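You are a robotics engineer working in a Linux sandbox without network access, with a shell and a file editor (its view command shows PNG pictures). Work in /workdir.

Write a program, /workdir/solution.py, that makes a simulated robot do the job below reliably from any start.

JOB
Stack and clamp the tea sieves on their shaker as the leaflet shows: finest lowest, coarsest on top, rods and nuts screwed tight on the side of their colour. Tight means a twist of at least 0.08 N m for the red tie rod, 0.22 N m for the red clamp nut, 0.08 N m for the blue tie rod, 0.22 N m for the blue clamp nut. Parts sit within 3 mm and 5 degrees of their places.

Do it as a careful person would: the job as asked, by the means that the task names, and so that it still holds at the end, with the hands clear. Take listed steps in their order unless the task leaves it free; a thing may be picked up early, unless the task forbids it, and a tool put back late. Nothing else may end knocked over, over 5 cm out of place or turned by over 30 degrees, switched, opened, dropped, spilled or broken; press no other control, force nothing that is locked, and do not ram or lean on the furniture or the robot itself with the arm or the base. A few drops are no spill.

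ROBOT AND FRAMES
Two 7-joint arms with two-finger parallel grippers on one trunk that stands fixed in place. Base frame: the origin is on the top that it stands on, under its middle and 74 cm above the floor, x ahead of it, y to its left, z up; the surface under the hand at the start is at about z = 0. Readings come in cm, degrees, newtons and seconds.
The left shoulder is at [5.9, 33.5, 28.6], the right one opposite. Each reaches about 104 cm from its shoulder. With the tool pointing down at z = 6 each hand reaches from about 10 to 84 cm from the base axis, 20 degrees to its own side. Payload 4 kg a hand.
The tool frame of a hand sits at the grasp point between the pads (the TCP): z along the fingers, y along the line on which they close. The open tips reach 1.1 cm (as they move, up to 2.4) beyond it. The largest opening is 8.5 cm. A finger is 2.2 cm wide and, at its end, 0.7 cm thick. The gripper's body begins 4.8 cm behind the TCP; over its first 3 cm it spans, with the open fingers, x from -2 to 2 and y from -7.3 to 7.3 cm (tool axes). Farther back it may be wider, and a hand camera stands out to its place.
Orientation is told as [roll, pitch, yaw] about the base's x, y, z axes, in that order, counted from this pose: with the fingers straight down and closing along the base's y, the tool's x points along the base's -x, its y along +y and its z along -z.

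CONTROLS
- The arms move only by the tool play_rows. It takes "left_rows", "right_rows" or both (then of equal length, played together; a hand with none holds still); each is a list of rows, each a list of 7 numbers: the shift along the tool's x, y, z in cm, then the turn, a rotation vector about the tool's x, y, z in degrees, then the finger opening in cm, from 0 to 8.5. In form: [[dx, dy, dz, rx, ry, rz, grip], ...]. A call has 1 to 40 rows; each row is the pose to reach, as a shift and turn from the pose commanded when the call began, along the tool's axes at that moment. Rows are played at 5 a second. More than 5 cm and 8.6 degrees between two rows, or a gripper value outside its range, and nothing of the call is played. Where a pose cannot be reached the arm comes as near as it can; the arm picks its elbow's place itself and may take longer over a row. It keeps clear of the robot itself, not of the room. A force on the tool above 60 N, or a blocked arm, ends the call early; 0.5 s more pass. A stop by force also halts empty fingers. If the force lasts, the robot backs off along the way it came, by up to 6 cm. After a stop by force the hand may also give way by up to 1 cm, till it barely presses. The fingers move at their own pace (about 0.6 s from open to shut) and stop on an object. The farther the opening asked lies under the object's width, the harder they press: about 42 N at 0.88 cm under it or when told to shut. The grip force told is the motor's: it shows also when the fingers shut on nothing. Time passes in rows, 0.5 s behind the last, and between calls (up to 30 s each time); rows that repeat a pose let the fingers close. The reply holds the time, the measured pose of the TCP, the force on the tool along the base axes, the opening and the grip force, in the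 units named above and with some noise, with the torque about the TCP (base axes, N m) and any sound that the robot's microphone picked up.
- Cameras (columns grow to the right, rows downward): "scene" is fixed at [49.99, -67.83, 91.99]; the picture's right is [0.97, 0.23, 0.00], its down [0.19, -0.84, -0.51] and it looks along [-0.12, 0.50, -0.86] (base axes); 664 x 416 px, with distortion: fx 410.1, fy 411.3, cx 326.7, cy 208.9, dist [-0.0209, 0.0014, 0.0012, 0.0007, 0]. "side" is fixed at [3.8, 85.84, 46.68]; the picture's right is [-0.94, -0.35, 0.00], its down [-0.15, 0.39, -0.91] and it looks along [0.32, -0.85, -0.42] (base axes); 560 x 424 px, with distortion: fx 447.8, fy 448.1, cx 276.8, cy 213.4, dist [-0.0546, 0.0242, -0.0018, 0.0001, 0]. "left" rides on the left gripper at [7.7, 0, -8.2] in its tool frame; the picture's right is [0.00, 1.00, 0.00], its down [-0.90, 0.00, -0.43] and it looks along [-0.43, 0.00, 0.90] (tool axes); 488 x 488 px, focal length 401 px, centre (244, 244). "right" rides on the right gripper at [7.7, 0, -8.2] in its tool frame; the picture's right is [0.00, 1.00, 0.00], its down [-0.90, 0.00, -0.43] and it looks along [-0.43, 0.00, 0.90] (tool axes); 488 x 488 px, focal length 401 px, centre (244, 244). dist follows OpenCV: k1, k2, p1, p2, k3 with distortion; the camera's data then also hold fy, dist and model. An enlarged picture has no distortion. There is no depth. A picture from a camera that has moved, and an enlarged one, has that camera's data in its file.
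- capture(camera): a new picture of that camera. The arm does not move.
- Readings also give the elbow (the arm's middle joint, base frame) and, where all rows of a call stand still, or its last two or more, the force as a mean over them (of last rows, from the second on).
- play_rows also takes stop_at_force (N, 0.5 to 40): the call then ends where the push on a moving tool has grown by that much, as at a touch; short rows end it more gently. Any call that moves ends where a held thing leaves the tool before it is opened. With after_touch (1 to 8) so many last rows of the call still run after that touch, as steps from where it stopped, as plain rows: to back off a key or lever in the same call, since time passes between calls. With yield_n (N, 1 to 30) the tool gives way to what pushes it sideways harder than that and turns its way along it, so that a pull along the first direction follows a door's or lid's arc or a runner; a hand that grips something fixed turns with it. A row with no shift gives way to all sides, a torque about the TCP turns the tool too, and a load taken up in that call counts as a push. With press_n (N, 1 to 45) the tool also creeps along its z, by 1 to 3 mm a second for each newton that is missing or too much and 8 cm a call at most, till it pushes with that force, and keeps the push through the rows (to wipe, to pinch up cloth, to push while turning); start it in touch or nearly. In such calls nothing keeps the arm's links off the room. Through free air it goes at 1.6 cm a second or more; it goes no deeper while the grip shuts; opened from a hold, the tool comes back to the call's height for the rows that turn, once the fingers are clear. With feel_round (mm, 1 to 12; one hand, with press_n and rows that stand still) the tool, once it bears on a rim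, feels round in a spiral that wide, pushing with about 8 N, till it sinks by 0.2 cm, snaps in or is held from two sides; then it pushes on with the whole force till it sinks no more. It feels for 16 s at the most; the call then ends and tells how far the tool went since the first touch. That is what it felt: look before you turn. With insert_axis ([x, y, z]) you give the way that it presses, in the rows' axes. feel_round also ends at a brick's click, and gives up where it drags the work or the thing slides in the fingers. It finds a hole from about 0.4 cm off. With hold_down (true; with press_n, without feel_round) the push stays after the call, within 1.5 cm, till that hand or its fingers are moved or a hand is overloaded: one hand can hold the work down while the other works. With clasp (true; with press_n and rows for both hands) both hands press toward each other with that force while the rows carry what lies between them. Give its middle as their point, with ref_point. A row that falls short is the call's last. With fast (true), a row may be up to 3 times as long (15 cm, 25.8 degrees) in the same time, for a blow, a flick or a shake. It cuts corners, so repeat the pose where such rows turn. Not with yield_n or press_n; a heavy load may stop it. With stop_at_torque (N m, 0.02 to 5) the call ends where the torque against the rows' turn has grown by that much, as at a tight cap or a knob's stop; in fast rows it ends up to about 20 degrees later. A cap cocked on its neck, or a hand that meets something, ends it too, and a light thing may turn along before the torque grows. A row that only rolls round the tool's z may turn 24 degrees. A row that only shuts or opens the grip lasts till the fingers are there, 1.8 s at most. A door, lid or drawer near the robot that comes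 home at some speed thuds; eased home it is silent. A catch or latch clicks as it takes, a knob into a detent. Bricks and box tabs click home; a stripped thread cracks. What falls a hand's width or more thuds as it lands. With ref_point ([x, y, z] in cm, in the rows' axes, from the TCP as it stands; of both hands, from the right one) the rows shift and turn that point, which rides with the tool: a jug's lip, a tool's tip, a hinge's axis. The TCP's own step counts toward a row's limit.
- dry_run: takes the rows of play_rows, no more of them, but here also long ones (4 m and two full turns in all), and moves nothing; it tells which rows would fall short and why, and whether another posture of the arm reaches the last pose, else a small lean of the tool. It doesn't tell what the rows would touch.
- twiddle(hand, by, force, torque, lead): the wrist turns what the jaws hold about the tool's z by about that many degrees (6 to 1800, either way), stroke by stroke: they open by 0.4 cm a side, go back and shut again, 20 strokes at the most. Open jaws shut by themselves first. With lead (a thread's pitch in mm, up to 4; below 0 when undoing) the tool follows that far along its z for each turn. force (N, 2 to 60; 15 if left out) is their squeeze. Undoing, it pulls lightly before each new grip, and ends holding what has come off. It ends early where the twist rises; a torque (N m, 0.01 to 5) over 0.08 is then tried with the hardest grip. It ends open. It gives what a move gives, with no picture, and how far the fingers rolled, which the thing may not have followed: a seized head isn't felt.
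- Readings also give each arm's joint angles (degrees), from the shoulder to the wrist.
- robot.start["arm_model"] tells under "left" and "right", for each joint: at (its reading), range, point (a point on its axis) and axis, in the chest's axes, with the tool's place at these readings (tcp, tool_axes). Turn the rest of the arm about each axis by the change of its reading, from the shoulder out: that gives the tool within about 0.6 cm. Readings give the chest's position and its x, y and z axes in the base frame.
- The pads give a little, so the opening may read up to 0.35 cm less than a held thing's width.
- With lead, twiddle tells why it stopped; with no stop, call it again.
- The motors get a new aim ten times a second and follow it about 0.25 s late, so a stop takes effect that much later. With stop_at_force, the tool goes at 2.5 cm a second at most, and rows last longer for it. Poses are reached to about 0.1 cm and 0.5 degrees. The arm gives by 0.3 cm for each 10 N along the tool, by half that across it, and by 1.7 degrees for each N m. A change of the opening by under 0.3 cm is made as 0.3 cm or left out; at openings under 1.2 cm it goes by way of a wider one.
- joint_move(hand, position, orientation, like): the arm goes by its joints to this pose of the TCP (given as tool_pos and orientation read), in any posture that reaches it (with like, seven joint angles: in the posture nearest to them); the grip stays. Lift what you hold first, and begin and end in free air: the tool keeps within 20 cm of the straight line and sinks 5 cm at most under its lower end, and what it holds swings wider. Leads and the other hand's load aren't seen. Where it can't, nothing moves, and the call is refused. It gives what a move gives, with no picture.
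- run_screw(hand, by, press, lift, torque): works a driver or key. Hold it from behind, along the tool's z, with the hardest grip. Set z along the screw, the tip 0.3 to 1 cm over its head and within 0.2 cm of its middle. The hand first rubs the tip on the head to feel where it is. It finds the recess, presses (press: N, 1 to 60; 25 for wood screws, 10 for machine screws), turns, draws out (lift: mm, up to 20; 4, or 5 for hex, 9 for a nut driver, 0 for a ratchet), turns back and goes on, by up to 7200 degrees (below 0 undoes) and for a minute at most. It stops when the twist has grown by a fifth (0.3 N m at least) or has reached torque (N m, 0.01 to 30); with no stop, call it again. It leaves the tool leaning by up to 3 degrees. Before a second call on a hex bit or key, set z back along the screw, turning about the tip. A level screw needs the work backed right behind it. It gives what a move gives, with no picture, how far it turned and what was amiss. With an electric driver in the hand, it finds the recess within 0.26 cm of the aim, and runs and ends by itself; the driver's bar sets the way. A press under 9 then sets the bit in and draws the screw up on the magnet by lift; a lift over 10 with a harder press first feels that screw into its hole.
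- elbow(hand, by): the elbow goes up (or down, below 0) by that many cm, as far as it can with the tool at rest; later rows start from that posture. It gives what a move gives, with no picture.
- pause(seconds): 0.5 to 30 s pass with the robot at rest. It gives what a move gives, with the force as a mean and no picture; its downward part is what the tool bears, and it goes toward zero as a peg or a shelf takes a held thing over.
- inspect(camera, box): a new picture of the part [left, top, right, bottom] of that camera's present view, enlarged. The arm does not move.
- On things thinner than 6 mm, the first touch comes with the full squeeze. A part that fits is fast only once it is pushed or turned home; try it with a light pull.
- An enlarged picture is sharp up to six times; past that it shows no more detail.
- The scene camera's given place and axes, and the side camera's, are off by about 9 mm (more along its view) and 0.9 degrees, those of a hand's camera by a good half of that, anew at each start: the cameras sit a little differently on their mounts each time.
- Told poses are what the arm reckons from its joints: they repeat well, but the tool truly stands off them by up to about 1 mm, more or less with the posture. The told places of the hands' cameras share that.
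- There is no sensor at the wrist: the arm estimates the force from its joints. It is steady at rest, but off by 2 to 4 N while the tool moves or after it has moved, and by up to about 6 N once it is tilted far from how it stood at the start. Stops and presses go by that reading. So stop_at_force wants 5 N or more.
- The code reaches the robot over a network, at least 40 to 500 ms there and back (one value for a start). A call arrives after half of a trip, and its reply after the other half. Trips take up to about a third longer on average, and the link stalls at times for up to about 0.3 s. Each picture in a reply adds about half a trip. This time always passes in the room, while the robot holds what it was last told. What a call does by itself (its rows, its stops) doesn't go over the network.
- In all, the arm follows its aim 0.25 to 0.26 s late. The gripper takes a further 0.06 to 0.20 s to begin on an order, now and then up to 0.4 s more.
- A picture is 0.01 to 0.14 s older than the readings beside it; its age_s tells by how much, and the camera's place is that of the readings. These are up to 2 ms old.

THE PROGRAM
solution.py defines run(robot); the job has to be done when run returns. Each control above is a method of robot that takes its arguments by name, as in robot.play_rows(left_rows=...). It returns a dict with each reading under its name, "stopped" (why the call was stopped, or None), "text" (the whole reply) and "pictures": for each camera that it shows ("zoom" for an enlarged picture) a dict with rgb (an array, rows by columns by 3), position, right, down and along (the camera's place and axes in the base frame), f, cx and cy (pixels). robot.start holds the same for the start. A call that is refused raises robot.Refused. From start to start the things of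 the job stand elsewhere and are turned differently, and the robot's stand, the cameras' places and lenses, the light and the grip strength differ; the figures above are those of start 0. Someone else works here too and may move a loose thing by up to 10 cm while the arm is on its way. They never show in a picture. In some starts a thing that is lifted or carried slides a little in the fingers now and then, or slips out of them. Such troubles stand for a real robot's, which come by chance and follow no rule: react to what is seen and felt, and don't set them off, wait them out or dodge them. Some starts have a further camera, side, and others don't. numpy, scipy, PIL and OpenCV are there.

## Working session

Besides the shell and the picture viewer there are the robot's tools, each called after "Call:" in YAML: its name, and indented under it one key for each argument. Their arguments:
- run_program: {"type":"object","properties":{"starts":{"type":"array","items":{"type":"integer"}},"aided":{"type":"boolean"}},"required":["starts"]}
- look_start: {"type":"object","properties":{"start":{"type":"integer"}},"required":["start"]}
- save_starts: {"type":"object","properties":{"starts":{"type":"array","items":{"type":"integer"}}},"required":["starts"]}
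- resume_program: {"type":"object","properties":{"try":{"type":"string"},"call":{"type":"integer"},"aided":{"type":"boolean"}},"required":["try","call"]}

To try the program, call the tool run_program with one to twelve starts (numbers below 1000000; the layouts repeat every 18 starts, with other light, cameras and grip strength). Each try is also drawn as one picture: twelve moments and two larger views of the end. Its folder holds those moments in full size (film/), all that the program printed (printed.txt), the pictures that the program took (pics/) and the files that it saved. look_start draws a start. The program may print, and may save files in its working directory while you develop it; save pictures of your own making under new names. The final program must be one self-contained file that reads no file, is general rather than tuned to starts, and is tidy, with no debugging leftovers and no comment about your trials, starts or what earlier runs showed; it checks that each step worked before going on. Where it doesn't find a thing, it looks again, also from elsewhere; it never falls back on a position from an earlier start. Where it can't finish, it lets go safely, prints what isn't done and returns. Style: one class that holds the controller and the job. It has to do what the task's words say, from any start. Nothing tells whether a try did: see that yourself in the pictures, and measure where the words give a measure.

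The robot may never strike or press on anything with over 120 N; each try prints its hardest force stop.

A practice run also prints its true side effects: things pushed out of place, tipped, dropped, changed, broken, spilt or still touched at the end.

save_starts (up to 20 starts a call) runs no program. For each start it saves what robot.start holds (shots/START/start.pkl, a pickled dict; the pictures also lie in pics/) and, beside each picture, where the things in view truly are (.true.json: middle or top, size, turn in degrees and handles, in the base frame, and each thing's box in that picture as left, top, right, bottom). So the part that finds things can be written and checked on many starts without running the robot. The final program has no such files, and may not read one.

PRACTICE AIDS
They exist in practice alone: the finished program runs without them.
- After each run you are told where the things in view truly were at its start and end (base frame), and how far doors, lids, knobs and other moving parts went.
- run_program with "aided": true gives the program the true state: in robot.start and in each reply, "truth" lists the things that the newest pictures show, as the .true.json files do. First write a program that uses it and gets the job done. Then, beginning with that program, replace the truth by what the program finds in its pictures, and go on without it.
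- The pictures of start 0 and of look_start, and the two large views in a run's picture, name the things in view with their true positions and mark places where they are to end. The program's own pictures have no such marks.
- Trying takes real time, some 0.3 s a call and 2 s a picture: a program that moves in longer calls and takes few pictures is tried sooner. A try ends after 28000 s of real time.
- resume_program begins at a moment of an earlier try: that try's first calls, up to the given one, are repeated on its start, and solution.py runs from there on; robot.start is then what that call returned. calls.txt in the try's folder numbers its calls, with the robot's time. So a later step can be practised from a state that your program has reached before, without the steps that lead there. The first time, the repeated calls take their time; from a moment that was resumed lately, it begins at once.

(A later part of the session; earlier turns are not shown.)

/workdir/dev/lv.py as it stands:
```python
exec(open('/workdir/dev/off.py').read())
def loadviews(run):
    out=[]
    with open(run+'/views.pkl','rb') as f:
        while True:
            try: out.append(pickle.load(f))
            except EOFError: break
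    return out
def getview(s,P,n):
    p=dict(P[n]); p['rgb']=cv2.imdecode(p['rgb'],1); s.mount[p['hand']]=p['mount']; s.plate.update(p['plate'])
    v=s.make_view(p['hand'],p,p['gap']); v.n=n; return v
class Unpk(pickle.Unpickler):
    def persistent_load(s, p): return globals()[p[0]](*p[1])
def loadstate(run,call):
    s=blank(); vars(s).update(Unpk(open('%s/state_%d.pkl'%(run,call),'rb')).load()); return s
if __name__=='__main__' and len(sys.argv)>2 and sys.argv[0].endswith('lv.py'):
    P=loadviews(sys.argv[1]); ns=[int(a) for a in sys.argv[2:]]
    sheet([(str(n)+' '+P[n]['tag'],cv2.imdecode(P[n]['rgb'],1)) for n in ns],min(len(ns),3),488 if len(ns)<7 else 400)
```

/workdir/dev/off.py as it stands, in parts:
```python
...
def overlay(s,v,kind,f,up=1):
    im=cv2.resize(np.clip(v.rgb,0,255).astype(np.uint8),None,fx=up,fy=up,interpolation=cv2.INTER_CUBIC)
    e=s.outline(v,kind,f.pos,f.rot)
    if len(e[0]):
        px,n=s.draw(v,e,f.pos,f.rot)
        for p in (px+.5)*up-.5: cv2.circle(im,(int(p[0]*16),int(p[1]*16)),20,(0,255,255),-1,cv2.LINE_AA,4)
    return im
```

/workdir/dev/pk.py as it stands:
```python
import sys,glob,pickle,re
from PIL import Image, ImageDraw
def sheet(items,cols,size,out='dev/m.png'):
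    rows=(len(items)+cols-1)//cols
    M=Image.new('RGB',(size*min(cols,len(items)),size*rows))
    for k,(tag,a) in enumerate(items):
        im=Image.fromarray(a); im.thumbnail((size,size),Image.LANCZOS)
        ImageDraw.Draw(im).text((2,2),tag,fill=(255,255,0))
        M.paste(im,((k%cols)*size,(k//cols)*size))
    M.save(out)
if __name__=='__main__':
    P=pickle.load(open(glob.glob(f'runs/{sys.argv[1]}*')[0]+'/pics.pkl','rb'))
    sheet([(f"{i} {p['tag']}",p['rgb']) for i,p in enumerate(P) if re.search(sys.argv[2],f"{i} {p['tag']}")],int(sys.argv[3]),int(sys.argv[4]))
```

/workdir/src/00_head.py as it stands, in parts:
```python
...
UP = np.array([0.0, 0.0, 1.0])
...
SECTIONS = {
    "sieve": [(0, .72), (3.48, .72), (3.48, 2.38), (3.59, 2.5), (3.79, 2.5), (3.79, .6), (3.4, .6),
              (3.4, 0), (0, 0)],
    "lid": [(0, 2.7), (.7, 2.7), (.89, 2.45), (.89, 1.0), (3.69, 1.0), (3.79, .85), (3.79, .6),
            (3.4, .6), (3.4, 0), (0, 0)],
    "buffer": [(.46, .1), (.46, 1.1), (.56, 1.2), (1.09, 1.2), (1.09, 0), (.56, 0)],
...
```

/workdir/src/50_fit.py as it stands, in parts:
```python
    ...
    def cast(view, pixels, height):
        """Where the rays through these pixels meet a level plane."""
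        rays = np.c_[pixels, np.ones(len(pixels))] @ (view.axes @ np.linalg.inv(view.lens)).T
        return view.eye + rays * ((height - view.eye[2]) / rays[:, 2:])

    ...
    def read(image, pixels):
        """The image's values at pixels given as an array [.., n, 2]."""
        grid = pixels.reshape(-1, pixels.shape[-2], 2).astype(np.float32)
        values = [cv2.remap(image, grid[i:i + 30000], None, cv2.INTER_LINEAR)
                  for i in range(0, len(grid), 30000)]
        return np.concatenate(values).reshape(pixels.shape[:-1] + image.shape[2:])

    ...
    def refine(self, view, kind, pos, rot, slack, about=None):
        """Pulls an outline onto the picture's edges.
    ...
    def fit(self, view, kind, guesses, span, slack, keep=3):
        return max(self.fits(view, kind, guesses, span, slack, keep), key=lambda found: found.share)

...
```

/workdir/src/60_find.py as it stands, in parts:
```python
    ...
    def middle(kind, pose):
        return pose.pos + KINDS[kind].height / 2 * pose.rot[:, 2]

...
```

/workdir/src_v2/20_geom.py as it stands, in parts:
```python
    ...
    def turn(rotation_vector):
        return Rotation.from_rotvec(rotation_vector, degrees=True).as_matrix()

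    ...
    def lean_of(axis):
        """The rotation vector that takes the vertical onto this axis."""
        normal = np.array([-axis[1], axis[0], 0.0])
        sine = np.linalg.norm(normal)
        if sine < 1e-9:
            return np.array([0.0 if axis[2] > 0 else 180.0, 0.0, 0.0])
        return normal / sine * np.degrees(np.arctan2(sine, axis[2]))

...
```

View /workdir/runs/021_start7/film.png

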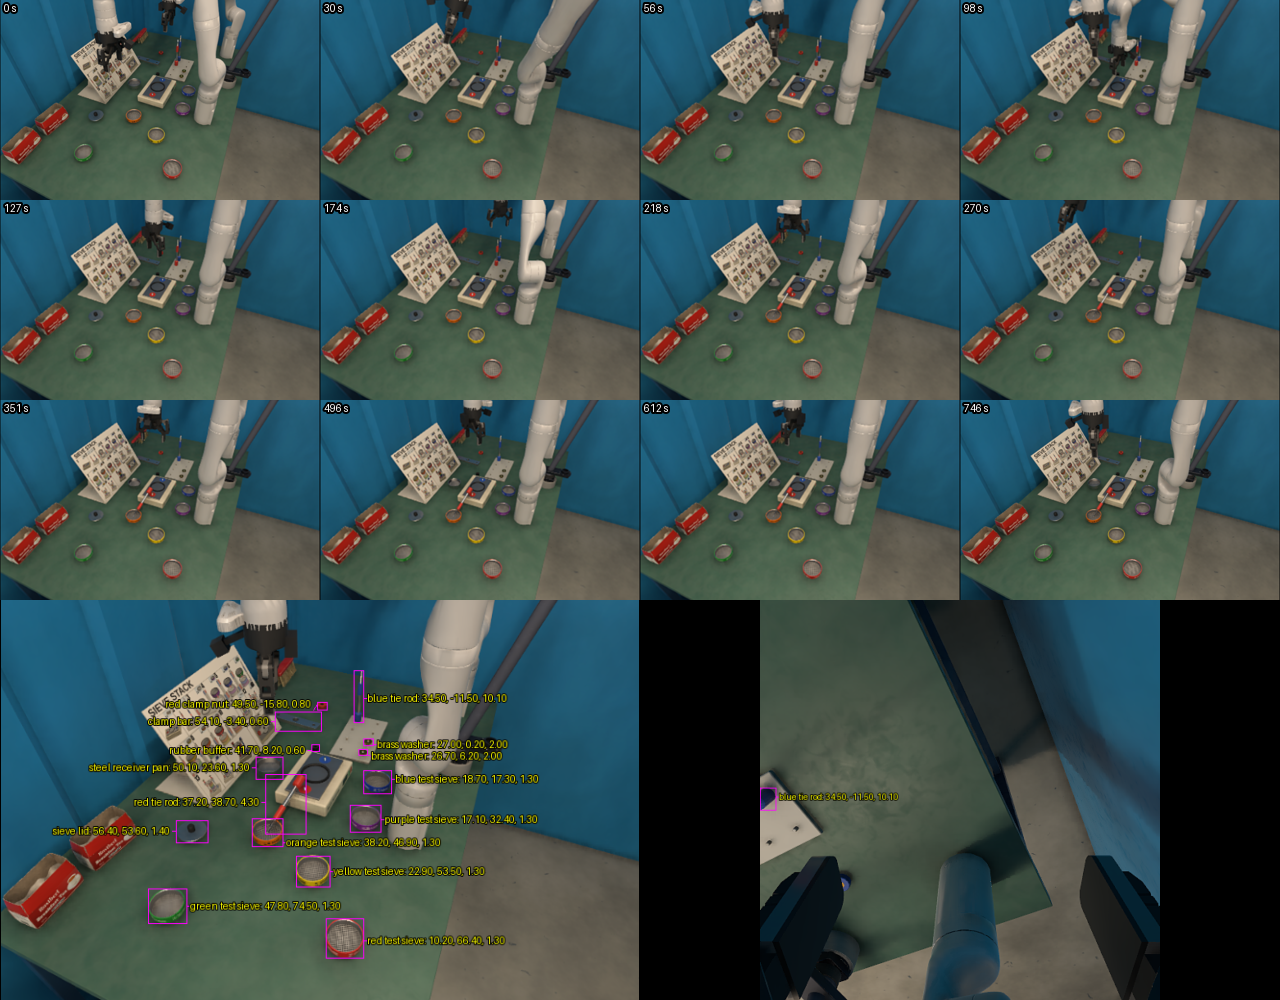

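```bash
cd /workdir && for s in 16 3; do echo "#### $s"; grep -E "=====|DROP|TRUTH|Setback|Stopped|grasp .*(True|False)$|set_aside|note |seated" runs/021_start$s/log.txt | sed -E 's/<hand=([a-z]+) heading=([-0-9.]+) pitch=([-0-9]+).*cost=([0-9.]+) gap=([-0-9.]+)>/\1 p\3 g\5/' | cut -c1-130 | awk '!/=====/ || $3$4!=last {print} /=====/{last=$3$4}' | grep -v "DROP\|Setback: the .* has left" | head -95; done
```

```text
#### 16
   157 ===== red tie rod call 68
   208 grasp red tie rod right p0 g2.08 -> True
   214 TRUTH [([35.0, -17.9, 10.1], 0)]
   218 note red tie rod <[ 34.91 -18.06   0.98] lean[-0.1  0.1] sh0.76> -> None
   241 grasp red tie rod right p0 g6.19 -> True
   264 TRUTH [([34.5, 12.0, 14.9], 0)]
   264 seated right red tie rod -> True
   468 TRUTH [([34.5, 12.0, 14.2], 0)]
   468 seated left red tie rod -> True
   468 ===== blue tie rod call 132
   500 grasp blue tie rod right p0 g11.02 -> True
   507 TRUTH [([35.0, -17.6, 10.1], 0)]
   513 note blue tie rod <[ 34.96 -17.67   0.98] lean[-0.1  0.1] sh0.68> -> None
   536 grasp blue tie rod right p0 g10.92 -> True
   568 TRUTH [([34.5, -2.0, 14.9], 0)]
   568 seated right blue tie rod -> True
   768 TRUTH [([34.5, -2.0, 14.2], 0)]
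   768 seated right blue tie rod -> True
   768 ===== receiver pan call 204
   795 grasp receiver pan right p0 g1.30 -> True
   802 TRUTH [([51.6, -4.9, 1.3], 0)]
   809 note receiver pan <[51.53 -5.05  0.07] lean[-0.1  0.1] sh0.83> -> None
   837 grasp receiver pan right p0 g1.31 -> True
   861 TRUTH [([34.5, 5.0, 6.3], 0)]
   861 seated right receiver pan -> True
   861 ===== purple sieve call 252
   900 grasp purple sieve left p0 g1.35 -> True
   909 TRUTH [([46.0, 17.5, 2.7], 29)]
   922 note purple sieve <[46.17 18.06  1.8 ] lean[29.1 -3. ] sh0.79> -> None
   957 grasp purple sieve right p0 g1.64 -> True
   980 TRUTH [([34.5, 5.0, 8.2], 0)]
   980 seated right purple sieve -> True
   980 ===== blue sieve call 305
  1016 grasp blue sieve left p0 g1.33 -> True
  1022 TRUTH [([35.2, 23.8, 1.3], 0)]
  1034 note blue sieve <[35.27 23.77  0.05] lean[0.  0.1] sh0.85> -> None
  1058 grasp blue sieve left p0 g1.33 -> True
  1083 TRUTH [([34.5, 4.9, 10.1], 0)]
  1083 seated left blue sieve -> True
  1083 ===== green sieve call 358
  1113 grasp green sieve left p0 g1.34 -> True
  1122 TRUTH [([35.4, 27.6, 1.3], 0)]
  1129 note green sieve <[35.46 27.62  0.07] lean[0.1 0.1] sh0.84> -> None
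  1144 TRUTH [([31.5, 35.6, 1.3], 0)]
  1164 note green sieve <[31.52 35.61  0.04] lean[0.2 0.2] sh0.88> -> None
  1191 grasp green sieve left p0 g1.33 -> True
  1214 TRUTH [([34.5, 5.0, 12.0], 0)]
  1214 seated left green sieve -> True
  1214 ===== yellow sieve call 423
  1243 grasp yellow sieve left p-26 g0.98 -> True
  1248 set_aside RAISED the yellow sieve has left the fingers
  1253 TRUTH [([21.8, 30.0, 1.3], 0)]
  1256 note yellow sieve <[21.84 29.98  0.05] lean[0.1 0.2] sh0.80> -> None
  1296 grasp yellow sieve right p0 g1.32 -> True
  1319 TRUTH [([34.5, 4.9, 13.9], 0)]
  1319 seated right yellow sieve -> True
  1319 ===== orange sieve call 473
  1354 grasp orange sieve left p0 g1.32 -> True
  1361 TRUTH [([41.7, 10.9, 5.8], 14)]
  1369 note orange sieve <[41.98 10.88  5.94] lean[-167.4   19.9] sh0.62> -> None
  1391 grasp orange sieve left p-26 g0.07 -> False
  1419 grasp orange sieve left p0 g0.48 -> True
  1448 TRUTH [([34.5, 4.9, 15.8], 0)]
  1448 seated left orange sieve -> True
  1448 ===== red sieve call 535
  1478 grasp red sieve left p-4 g1.30 -> True
  1485 TRUTH [([19.3, 53.2, 1.3], 0)]
  1487 note red sieve <[19.37 53.21  0.06] lean[-0.1  0.1] sh0.74> -> None
  1513 grasp red sieve left p-4 g1.30 -> True
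  1544 TRUTH [([34.4, 5.0, 17.7], 0)]
  1544 seated left red sieve -> True
  1544 ===== lid call 585
  1572 grasp lid left p0 g1.47 -> True
  1580 TRUTH [([39.9, 21.2, 1.4], 0)]
  1587 note lid <[39.94 21.15  0.02] lean[0. 0.] sh0.72> -> None
  1613 grasp lid left p0 g1.47 -> True
  1634 TRUTH [([34.5, 5.0, 19.6], 0)]
  1634 seated left lid -> True
  1634 ===== clamp bar call 633
  1666 grasp clamp bar right p0 g0.49 -> True
  1673 TRUTH [([43.7, -36.9, 0.6], 0)]
  1676 note clamp bar <[ 43.69 -36.97  -0.  ] lean[-0.1 -0. ] sh0.84> -> None
  1700 grasp clamp bar right p0 g0.50 -> True
  1729 TRUTH [([34.6, 5.0, 19.9], 0)]
  1729 seated right clamp bar -> True
  1729 ===== buffer of the red rod call 682
  1756 grasp buffer of the red rod right p0 g0.41 -> True
  1775 TRUTH [([41.4, -20.9, 0.6], 0), ([31.4, 4.2, 19.9], 0)]
  1792 note buffer of the red rod <[35.18 11.65 21.59] lean[ 0.5 89.9] sh0.79> -> None
  1820 grasp buffer of the red rod right p0 g0.01 -> False
  1858 grasp buffer of the red rod right p-35 g0.34 -> False
  1890 grasp buffer of the red rod left p50 g0.02 -> False
  1927 grasp buffer of the red rod right p-35 g-0.14 -> False
  1961 grasp buffer of the red rod left p60 g0.37 -> False
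  1991 grasp buffer of the red rod left p20 g0.28 -> False
#### 3
   149 ===== red tie rod call 69
   194 grasp red tie rod right p0 g2.21 -> True
   202 TRUTH [([36.3, -15.2, 5.4], 69)]
   208 note red tie rod <[ 38.4  -22.66   0.6 ] lean[-59.9 -18.7] sh0.54> -> None
   238 grasp red tie rod left p35 g0.34 -> True
   268 TRUTH [([34.5, 2.0, 14.9], 0)]
   268 seated left red tie rod -> True
   457 TRUTH [([34.5, 2.0, 14.2], 0)]
   457 seated left red tie rod -> True
   457 ===== blue tie rod call 140
   487 grasp blue tie rod right p0 g11.00 -> True
   492 TRUTH [([31.3, -28.5, 2.0], 92)]
   505 note blue tie rod <[ 30.69 -37.33   2.17] lean[-89.8   6.1] sh0.62> -> None
   539 grasp blue tie rod left p60 g0.40 -> True
   560 TRUTH [([34.5, -12.0, 14.9], 0)]
   560 seated left blue tie rod -> True
   771 TRUTH [([34.5, -12.0, 14.2], 0)]
   771 seated right blue tie rod -> True
   771 ===== receiver pan call 209
   802 grasp receiver pan left p0 g1.31 -> True
   808 TRUTH [([49.9, 7.8, 1.3], 0)]
   814 note receiver pan <[49.94  7.76  0.06] lean[0.1 0.1] sh0.91> -> None
   841 grasp receiver pan left p0 g1.31 -> True
   864 TRUTH [([34.5, -5.0, 6.3], 0)]
   864 seated left receiver pan -> True
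   864 ===== purple sieve call 258
   890 grasp purple sieve left p0 g1.34 -> True
   897 TRUTH [([38.5, 15.8, 2.6], 28)]
   910 note purple sieve <[38.01 15.47  1.73] lean[-15.5  23.1] sh0.80> -> None
   934 grasp purple sieve left p0 g2.02 -> True
   958 TRUTH [([34.4, -4.9, 8.2], 0)]
   958 seated left purple sieve -> True
   958 ===== blue sieve call 312
   998 TRUTH [([15.4, 3.9, 1.3], 0)]
  1000 note blue sieve <[15.37  3.97  0.06] lean[-0.  0.] sh0.72> -> None
  1023 grasp blue sieve right p0 g1.35 -> True
  1029 TRUTH [([15.2, 4.0, 1.3], 0)]
  1041 note blue sieve <[15.24  4.11  0.06] lean[-0.1  0.1] sh0.75> -> None
  1064 grasp blue sieve right p0 g1.37 -> True
  1085 TRUTH [([34.5, -5.0, 10.1], 0)]
  1085 seated right blue sieve -> True
  1085 ===== green sieve call 380
  1115 grasp green sieve left p0 g1.32 -> True
  1122 TRUTH [([40.3, 27.3, 1.3], 0)]
  1128 note green sieve <[40.29 27.34  0.07] lean[0.1 0.1] sh0.89> -> None
  1151 grasp green sieve left p0 g1.35 -> True
  1177 TRUTH [([34.4, -5.0, 12.0], 0)]
  1177 seated left green sieve -> True
  1177 ===== yellow sieve call 433
  1217 grasp yellow sieve right p0 g1.35 -> True
  1235 TRUTH [([25.5, 20.6, 1.3], 0)]
  1237 note yellow sieve <[25.56 20.59  0.08] lean[0.1 0.2] sh0.84> -> None
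  1273 grasp yellow sieve right p0 g1.34 -> True
  1296 TRUTH [([34.5, -5.0, 13.9], 0)]
  1296 seated right yellow sieve -> True
  1296 ===== orange sieve call 487
  1321 grasp orange sieve right p0 g1.36 -> True
  1337 TRUTH [([33.3, 10.4, 1.3], 0)]
  1339 note orange sieve <[33.33 10.37  0.08] lean[0.1 0.1] sh0.82> -> None
  1373 grasp orange sieve right p0 g1.35 -> True
  1392 TRUTH [([34.5, -5.0, 15.8], 0)]
  1392 seated right orange sieve -> True
  1392 ===== red sieve call 535
  1421 grasp red sieve left p-13 g1.14 -> True
  1428 set_aside RAISED the red sieve has left the fingers
  1432 TRUTH [([34.1, 32.6, 1.3], 0)]
  1434 note red sieve <[34.2  32.64  0.08] lean[0.  0.1] sh0.79> -> None
  1457 grasp red sieve left p0 g1.33 -> True
  1501 TRUTH [([34.5, -5.0, 17.7], 0)]
  1501 seated left red sieve -> True
  1501 ===== lid call 606
  1528 grasp lid left p0 g1.47 -> True
  1536 TRUTH [([44.5, 13.7, 1.4], 0)]
  1539 note lid <[44.5  13.67  0.02] lean[0. 0.] sh0.75> -> None
  1564 grasp lid left p0 g1.46 -> True
  1583 TRUTH [([34.5, -4.9, 19.6], 0)]
  1583 seated left lid -> True
  1583 ===== clamp bar call 652
  1618 grasp clamp bar right p0 g0.46 -> True
  1625 TRUTH [([48.1, -7.1, 0.6], 0)]
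  1634 note clamp bar <[48.07 -7.04 -0.03] lean[ 0.  -0.1] sh1.00> -> None
  1655 grasp clamp bar right p0 g0.46 -> True
  1683 TRUTH [([34.5, -4.9, 19.9], 0)]
  1683 seated right clamp bar -> True
  1683 ===== buffer of the red rod call 710
  1717 grasp buffer of the red rod left p0 g0.42 -> True
  1736 TRUTH [([27.2, 3.6, 5.0], 0), ([13.0, -7.9, 0.6], 0)]
  1754 note buffer of the red rod <[27.24  3.76  6.18] lean[ 148.4 -101.8] sh0.96> -> None
  1809 grasp buffer of the red rod right p-4 g0.33 -> True
  1833 TRUTH [([34.6, 1.9, 21.1], 0), ([13.0, -7.9, 0.6], 0)]
  1833 seated right buffer of the red rod -> True
  1868 grasp buffer of the blue rod left p0 g0.42 -> True
  1874 TRUTH [([34.6, 1.9, 21.1], 0), ([15.2, -8.0, 0.6], 0)]
  1880 note buffer of the blue rod <[15.23 -7.96  0.02] lean[-0.  0.] sh0.91> -> None
  1905 grasp buffer of the blue rod left p0 g0.42 -> True
```

```bash
cd /workdir && grep -E "measure view#(26|27|30|31) |fit_roughly view#(26|27|30|31) " runs/021_start7/log.txt | cut -c1-330; python3 dev/lv.py runs/021_start7 23 25 27 29 31 32
```

```text
   218 fit_roughly view#26 rod (([34.58 31.99  5.8 ],h-90 t180.0)) 1.60 -> <[34.76 33.32  7.12] lean[-1.  -1.8] sh0.31>
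   218 measure view#26 rod <[34.76 33.32  7.12] lean[-1.  -1.8] sh0.31> (5.00) 0.30 -> <[34.25 33.27  5.  ] lean[-0.1 -0.1] sh0.27>
   219 fit_roughly view#27 rod (([36.39 29.91  7.14],h-14 t60.1)) 1.60 -> <[36.9  29.92  6.25] lean[-118.8   11. ] sh0.27>
   219 measure view#27 rod <[36.9  29.92  6.25] lean[-118.8   11. ] sh0.27> (0.00) 0.30 -> <[36.84 28.03  1.18] lean[-89.6   8.3] sh0.29>
   234 fit_roughly view#30 rod (([34.58 31.99  5.8 ],h-90 t180.0)) 1.60 -> <[36.18 29.97  8.34] lean[ 2.2 -2.2] sh0.24>
   234 measure view#30 rod <[36.18 29.97  8.34] lean[ 2.2 -2.2] sh0.24> (5.00) 0.30 -> <[36.17 29.95  8.46] lean[ 2.2 -2.2] sh0.23>
   236 fit_roughly view#31 rod (([36.83 30.31  6.85],h-11 t62.9)) 1.60 -> <[36.92 30.09  6.23] lean[-116.    11.5] sh0.25>
   236 measure view#31 rod <[36.92 30.09  6.23] lean[-116.    11.5] sh0.25> (0.00) 0.30 -> <[37.06 28.89  1.18] lean[-89.6   8.7] sh0.30>
```

View /workdir/dev/m.png

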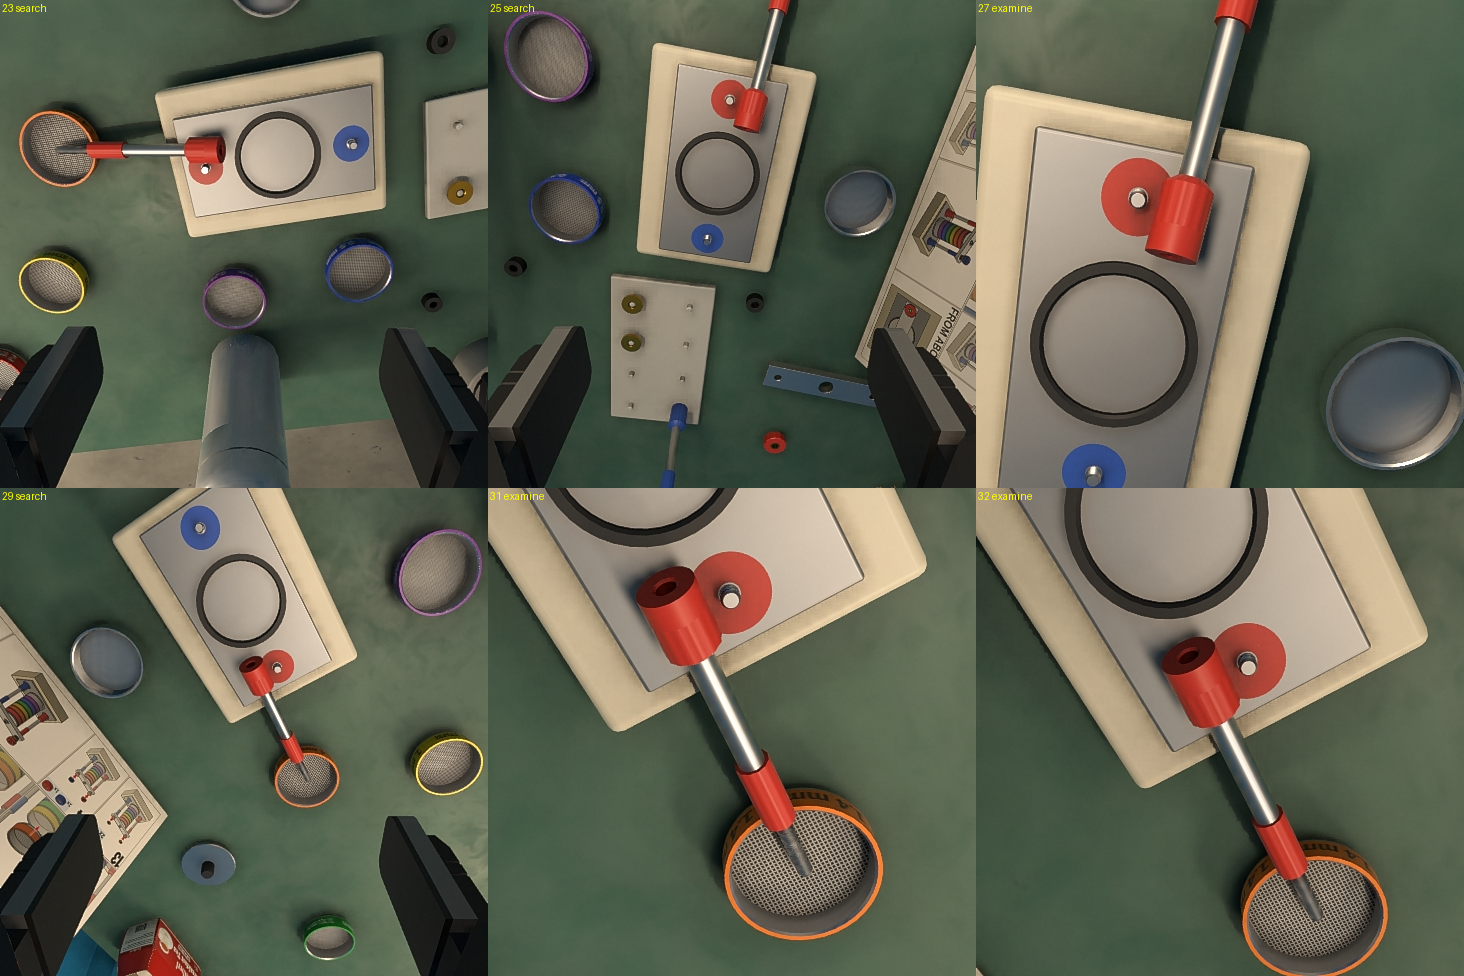

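```bash
cd /workdir && awk '$1>=1756 && $1<=1822' runs/021_start16/log.txt | grep -v fit_roughly | cut -c1-200 | head -32; echo; awk '$1>=1930' runs/021_start3/log.txt | grep -v fit_roughly | cut -c1-200 | head -50;  tail -5 runs/021_start3/log.txt | cut -c1-150;
```

```text
  1756 grasp buffer of the red rod <hand=right heading=27.00 pitch=0 rot=h27 t0.0 cost=0.81 gap=0.41> -> True
  1756 DROP
  1761 !! 697 play_rows the buffer of the red rod has left the fingers None [([30.67, 5.36, 28.01], 4.12)] None
  1761 measure_tip right 1 [34.44 11.87 27.94] h60 t0.1 RAISED the buffer of the red rod has left the fingers
  1761 put_on RAISED the buffer of the red rod has left the fingers
  1761 ===== buffer of the red rod call 697
  1775 TRUTH [([41.4, -20.9, 0.6], 0), ([31.4, 4.2, 19.9], 0)]
  1775 stock [155] buffer_of_the_red_rod:None
  1775 strange_spots view#155 buffer of the red rod -> ([39.15  1.22  6.2 ],[41.72  5.22  6.2 ],[29.41 -8.24  1.2 ])
  1778 measure view#156 buffer <[35.19 12.29 20.6 ] lean[ 0.6 89.4] sh0.81> (20.50) 0.30 -> <[35.18 11.65 21.59] lean[ 0.5 89.9] sh0.79>
  1782 measure view#157 buffer <[39.07  2.89  4.78] lean[-40.5 -79.9] sh0.55> (0.00) 0.30 -> <[39.19  3.15  4.83] lean[-42.6 -78.7] sh0.68>
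  1787 measure view#158 buffer <[43.4   6.75  6.18] lean[ -1.5 -99.4] sh0.61> (0.00) 0.30 -> <[43.41  6.76  6.13] lean[ -1.5 -99.4] sh0.61>
  1792 measure view#159 buffer <[29.71 -8.3   1.11] lean[-100.3    0.9] sh0.67> (0.00) 0.30 -> <[29.51 -8.29  1.15] lean[-100.3    0.5] sh0.68>
  1792 note buffer of the red rod <[35.18 11.65 21.59] lean[ 0.5 89.9] sh0.79> -> None
  1792 search buffer of the red rod -> None
  1792 plan_grasp buffer of the red rod -> <hand=left heading=-0.33 pitch=70 rot=h-0 t19.9 cost=8.29 gap=0.55>
  1798 measure view#160 buffer <[35.18 11.65 21.59] lean[ 0.5 89.9]> (20.50) 0.80 -> <[34.9  10.52 20.96] lean[ -0.3 -47.6] sh0.79>
  1798 plan_grasp buffer of the red rod -> <hand=right heading=179.65 pitch=0 rot=h180 t47.6 cost=8.33 gap=0.01>
  1820 measure view#161 buffer <[34.9  10.52 20.96] lean[ -0.3 -47.6]> (20.50) 0.50 -> <[35.02 10.37 21.51] lean[-91.1  -1.3] sh0.57>
  1820 grasp buffer of the red rod <hand=right heading=179.65 pitch=0 rot=h180 t47.6 cost=8.33 gap=0.01> -> False
  1820 plan_grasp buffer of the red rod -> <hand=left heading=90.84 pitch=55 rot=h91 t36.1 cost=8.31 gap=0.38>

Setback: the red tie rod has left the fingers
Setback: the blue tie rod has left the fingers
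Setback: the receiver pan has left the fingers
Setback: the purple sieve has left the fingers
Setback: the blue sieve has left the fingers
Setback: the blue sieve has left the fingers
Setback: the green sieve has left the fingers
Setback: the yellow sieve has left the fingers
Setback: the orange sieve has left the fingers
Setback: the red sieve has left the fingers
Setback: the lid has left the fingers
Setback: the clamp bar has left the fingers
Setback: the buffer of the red rod has left the fingers
Setback: the buffer of the blue rod has left the fingers
  1930 put_on -> True
  1931 TRUTH [([34.5, 2.1, 21.1], 0), ([34.5, -12.0, 21.1], 0)]
  1931 measure view#181 buffer <[ 34.52 -11.98  20.5 ] lean[0. 0.]> (20.50) 0.60 -> <[ 34.57 -12.03  20.53] lean[ 0. -0.] sh0.83>
  1931 seated left buffer of the blue rod -> True
  1931 ===== washer of the red rod call 825
  1931 plan_grasp washer of the red rod -> <hand=right heading=45.00 pitch=-4 rot=h45 t3.9 cost=2.01 gap=0.59>
  1945 stock [182] washer_of_the_red_rod:[ 29.2 -27.1   1.8]0.80
  1947 measure view#183 washer <[ 29.24 -27.08   1.76] lean[ 0. -0.]> (1.00,1.80) 0.80 -> <[ 29.27 -27.08   1.83] lean[-0.  0.] sh0.88>
  1947 plan_grasp washer of the red rod -> <hand=right heading=45.00 pitch=-4 rot=h45 t4.0 cost=1.97 gap=0.63>
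  1955 measure view#184 washer <[ 29.27 -27.08   1.83] lean[-0.  0.]> (1.00,1.80) 0.50 -> <[ 29.28 -27.09   1.84] lean[-0.  0.] sh0.89>
  1964 grasp washer of the red rod <hand=right heading=45.00 pitch=-4 rot=h45 t4.0 cost=1.97 gap=0.63> -> True
  1964 DROP
  1968 !! 841 play_rows the washer of the red rod has left the fingers None [([28.68, -3.7, 24.66], 4.48)] None
  1968 measure_tip right 1 [34.55  2.11 27.42] h45 t3.8 RAISED the washer of the red rod has left the fingers
  1968 put_on RAISED the washer of the red rod has left the fingers
Setback: the washer of the red rod has left the fingers
  1968 ===== washer of the red rod call 841
  1972 TRUTH [([28.9, -21.2, 2.0], 0), ([27.7, -7.6, 4.6], 180)]
  1972 stock [185] washer_of_the_red_rod:[27.7 -7.4  5. ]0.80
  1972 strange_spots view#185 washer of the red rod -> ([27.24 -7.74  3.7 ])
  1974 measure view#186 washer <[27.7  -7.46  5.11] lean[ -16.5 -178.8] sh0.93> (0.00) 0.30 -> <[27.7  -7.46  5.11] lean[ -25.3 -177.8] sh0.93>
  1978 measure view#187 washer <[34.64  1.99 19.88] lean[-97.2 131.6] sh0.52> (9.10) 0.30 -> <[34.7   2.06 17.91] lean[-174.3   39.4] sh0.62>
  1982 measure view#188 washer <[27.7  -7.46  5.1 ] lean[  97.3 -151.1] sh0.92> (0.00) 0.30 -> <[27.7  -7.46  5.1 ] lean[ 102.2 -147.8] sh0.92>
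  1982 note washer of the red rod <[27.7  -7.46  5.11] lean[ -25.3 -177.8] sh0.93> -> None
  1982 search washer of the red rod -> None
  1982 plan_grasp washer of the red rod -> <hand=left heading=162.00 pitch=140 rot=h-178 t39.6 cost=31.48 gap=-0.45>
  2001 measure view#189 washer <[27.7  -7.46  5.11] lean[ -25.3 -177.8]> (0.00,0.80) 0.80 -> <[27.61 -7.56  4.92] lean[-11.4 179.5] sh0.97>
  2001 plan_grasp washer of the red rod -> <hand=left heading=180.00 pitch=135 rot=h-173 t45.1 cost=32.56 gap=-0.64>
  2011 measure view#190 washer <[27.61 -7.56  4.92] lean[-11.4 179.5]> (0.00,0.80) 0.50 -> <[27.68 -7.6   4.86] lean[ -3.9 179.8] sh0.91>
  2015 * 860 play_rows left [26.37 -7.93  6.76] F [-1.3, -1.0, 1.9] gap 4.0 q7 23.7 stopped in row 12 (left hand): ASKED; the com 
  2017 * 861 play_rows left [26.35 -7.97  6.75] F [-1.3, -0.4, 0.9] gap 4.0 q7 23.2 stopped in row 4 (left hand): ASKED; the comm 
  2019 grasp washer of the red rod <hand=left heading=180.00 pitch=135 rot=h-173 t45.1 cost=32.56 gap=-0.64> -> False
  2019 plan_grasp washer of the red rod -> <hand=right heading=180.00 pitch=150 rot=h-178 t30.2 cost=35.54 gap=-0.69>
  2038 measure view#191 washer <[27.68 -7.6   4.86] lean[ -3.9 179.8]> (0.00,0.80) 0.80 -> <[27.53 -7.59  4.86] lean[  41.  -175.2] sh0.96>
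  2038 plan_grasp washer of the red rod -> <hand=right heading=207.00 pitch=150 rot=h179 t29.9 cost=35.53 gap=-0.69>
  2047 measure view#192 washer <[27.53 -7.59  4.86] lean[  41.  -175.2]> (0.00,0.80) 0.50 -> <[27.54 -7.62  4.82] lean[-75.6 163.2] sh0.97>
    raise LookupError(f"could not {aim}")
LookupError: could not put on the washer of the red rod
Stopped: could not put on the washer of the red rod
Not done: washer of the red rod, washer of the blue rod, nut of the red rod, nut of the blue rod
  3429 end; calls 1308 pictures 271
```

```bash
cd /workdir && cat dev/off.py; cat > dev/t.py <<'E'
exec(open('/workdir/dev/lv.py').read())
A=loadviews('runs/021_start16'); B=loadviews('runs/021_start3')
sheet([(str(n)+' '+P[n]['tag'],cv2.imdecode(P[n]['rgb'],1)) for P,n in ((A,155),(A,156),(A,160),(B,185),(B,186),(B,189))],3,440)
E
python3 dev/t.py
```

```text
import glob,pickle,sys,time
sys.path.insert(0,'dev')
from pk import sheet
exec(''.join(open(f).read() for f in sorted(glob.glob('src/*.py'))))
np.set_printoptions(suppress=True,linewidth=200,precision=2)
START0=pickle.load(open('shots/0/start.pkl','rb'))
def blank():
    s=SieveStacker(Bag(start=START0))
    return s
def calibrated(run,verbose=False):
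    s=blank(); A=pickle.load(open(run+'/pics.pkl','rb'))
    for h in HANDS:
        P=[p for p in A if p['tag']=='cal' and p['hand']==h]; t=time.time()
        r=s.solve_mount([s.make_view(h,p,8.5) for p in P],np.r_[P[0]['shaker'][0],5],P[0]['shaker'][1],np.zeros(6)); s.mount[h]=r.mount; s.plate[h]=(r.middle,r.angle); s.shaker=Block(*r.middle[:2],r.angle,10.2,7.4,0,5)
        if verbose: print(run[-7:],h[0],r.mount,r.middle,'%.2f %.1f %.3f'%(r.angle,r.marks,r.spread),'%.1fs'%(time.time()-t))
    return s,A
def overlay(s,v,kind,f,up=1):
    im=cv2.resize(np.clip(v.rgb,0,255).astype(np.uint8),None,fx=up,fy=up,interpolation=cv2.INTER_CUBIC)
    e=s.outline(v,kind,f.pos,f.rot)
    if len(e[0]):
        px,n=s.draw(v,e,f.pos,f.rot)
        for p in (px+.5)*up-.5: cv2.circle(im,(int(p[0]*16),int(p[1]*16)),20,(0,255,255),-1,cv2.LINE_AA,4)
    return im
```

View /workdir/dev/m.png

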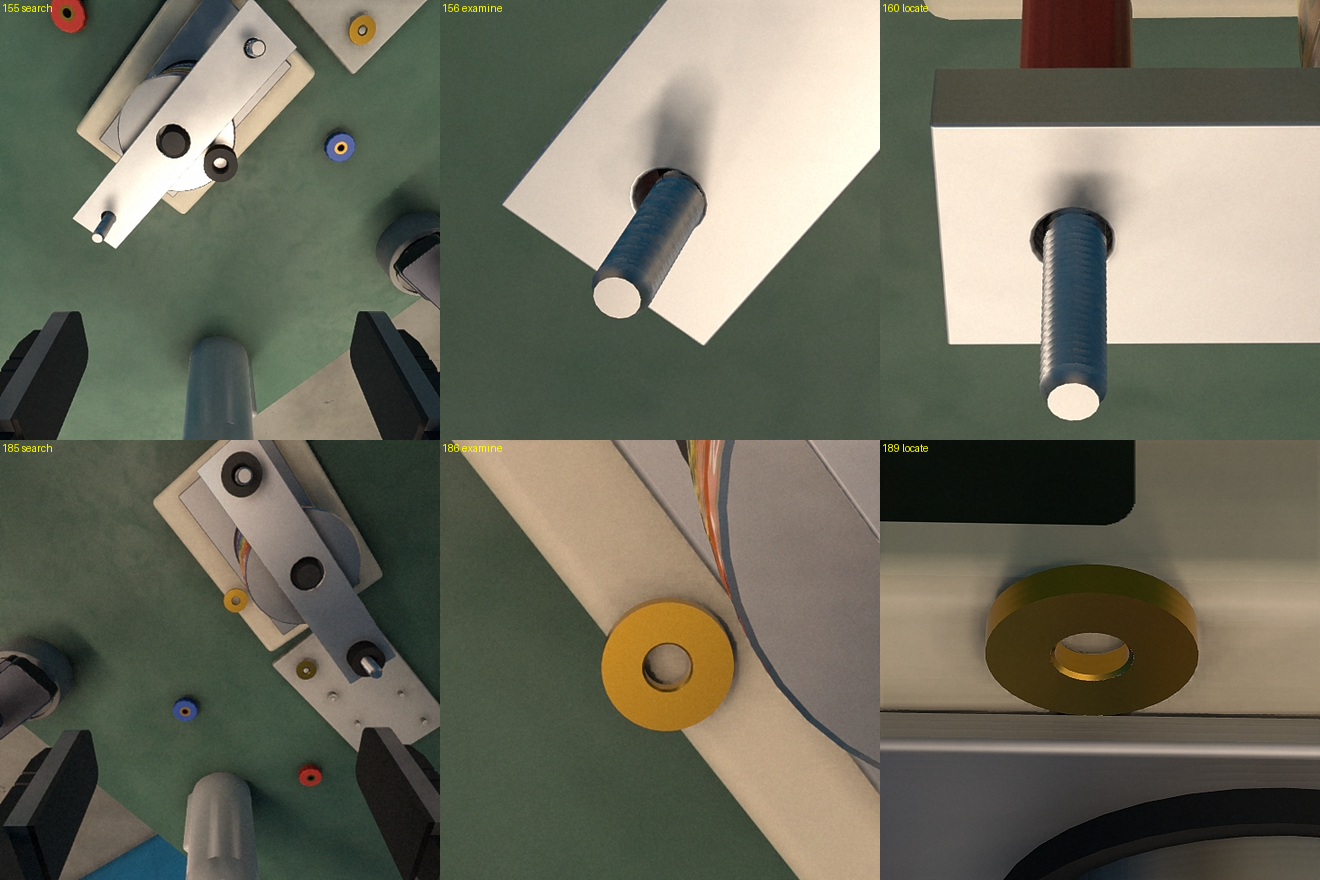

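```bash
cd /workdir && cat > dev/t.py <<'E'
exec(open('/workdir/dev/lv.py').read())
run='runs/021_start7'; P=loadviews(run); s=loadstate(run,83)
SECTIONS['rod']=[(0, 18.3), (.31, 18.3), (.39, 18.15), (.39, 13.95), (.79, 13.95), (.79, 9.9), (.6, 9.9), (.6, 3.0), (1.19, 3.0), (1.19, 0), (.45, 0),(.45,1),(0,1)]
ims=[]
for n in (31,27):
    v=getview(s,P,n); ax=np.array([.075,.953,-.292]); rot=s.turn(s.lean_of(ax/np.linalg.norm(ax))); pos=np.array([37.2,38.7,4.3])-9.15*rot[:,2]
    f=s.fit(v,'rod',[(pos,rot)],.5,(1,1,.3,3,3,3)); f=s.refine(v,'rod',f.pos,f.rot,(1,1,.3,3,3,3)); print(pos,f.pos,f.rot[:,2],f.share,s.middle('rod',f))
    ims.append((str(n),overlay(s,v,'rod',f,2)))
v=getview(s,P,23); m,a=s.plate[v.hand]; R=s.turn(a*UP)
for z,px in ((5,[(174,119),(372,85),(375,189),(196,217)]),(4.4,[(155,92),(382,52),(385,208),(188,237)])):
    print(z,(s.cast(v,np.array(px,float),z)-m)@R)
sheet(ims,2,900)
E
python3 dev/t.py; grep -h -B1 "!!.*has left" runs/0{13,14,17,20}_*/log.txt | cut -c1-150 | grep -v "^--"
```

```text
[36.51 29.98  6.97] [36.39 29.91  7.09] [ 0.1   0.95 -0.29] 0.7599283 [37.32 38.62  4.42]
[36.51 29.98  6.97] [36.38 29.98  7.14] [ 0.1   0.95 -0.28] 0.73134273 [37.29 38.71  4.56]
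5 [[ 8.95 -4.91  0.  ]
 [-9.13 -4.84  0.  ]
 [-9.1   4.88  0.  ]
 [ 9.04  4.91  0.  ]]
4.4 [[ 10.22  -7.45  -0.6 ]
 [-10.24  -7.34  -0.6 ]
 [-10.21   7.3   -0.6 ]
 [ 10.5    7.22  -0.6 ]]
   186 grasp red tie rod <hand=right heading=315.00 pitch=0 cost=0.15 gap=2.20> -> True
   188 !! 83 play_rows the red tie rod has left the fingers stopped in row 6 (right hand): the held thing left the tool; the commanded pose is now the
   803 grasp green sieve <hand=left heading=18.00 pitch=0 cost=0.63 gap=1.33> -> True
   807 !! 268 play_rows the green sieve has left the fingers stopped in row 18 (left hand): the held thing left the tool; the commanded pose is now th
   172 measure view#22 rod <[ 32.43 -17.4    0.99] lean[-0.   0.2]> (1.00) 0.50 -> <[ 32.4  -17.39   0.98] lean[-0.   0.2] sh0.85>
   180 !! 82 play_rows the red tie rod has left the fingers None [([32.48, -17.36, 16.97], 1.65)] None
   179 grasp red tie rod <hand=left heading=297.00 pitch=0 rot=h-63 t0.1 cost=0.22 gap=3.25> -> True
   181 !! 82 play_rows the red tie rod has left the fingers stopped in row 7 (left hand): the held thing left the tool; the commanded pose is now the 
   944 measure view#73 sieve <[20.49 29.42  0.07] lean[-0.  0.]> (0) 0.50 -> <[20.49 29.42  0.05] lean[-0.1  0. ] sh0.68>
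   951 !! 354 play_rows the red sieve has left the fingers stopped in row 4 (right hand): the held thing left the tool; the commanded pose is now the 
  1222 measure view#107 buffer <[ 39.66 -47.89   0.03] lean[0. 0.]> (0) 0.50 -> <[ 39.66 -47.92   0.05] lean[0. 0.] sh0.95>
  1230 !! 514 play_rows the buffer of the blue rod has left the fingers stopped in row 4 (right hand): the held thing left the tool; the commanded pos
   964 grasp orange sieve <hand=left heading=351.00 pitch=0 rot=h-9 t0.1 cost=1.19 gap=1.30> -> True
   967 !! 327 play_rows the orange sieve has left the fingers stopped in row 8 (left hand): the held thing left the tool; the commanded pose is now th
  1108 grasp lid <hand=left heading=342.00 pitch=0 rot=h-18 t0.1 cost=0.28 gap=1.46> -> True
  1111 !! 409 play_rows the lid has left the fingers stopped in row 10 (left hand): the held thing left the tool; the commanded pose is now the measur
```

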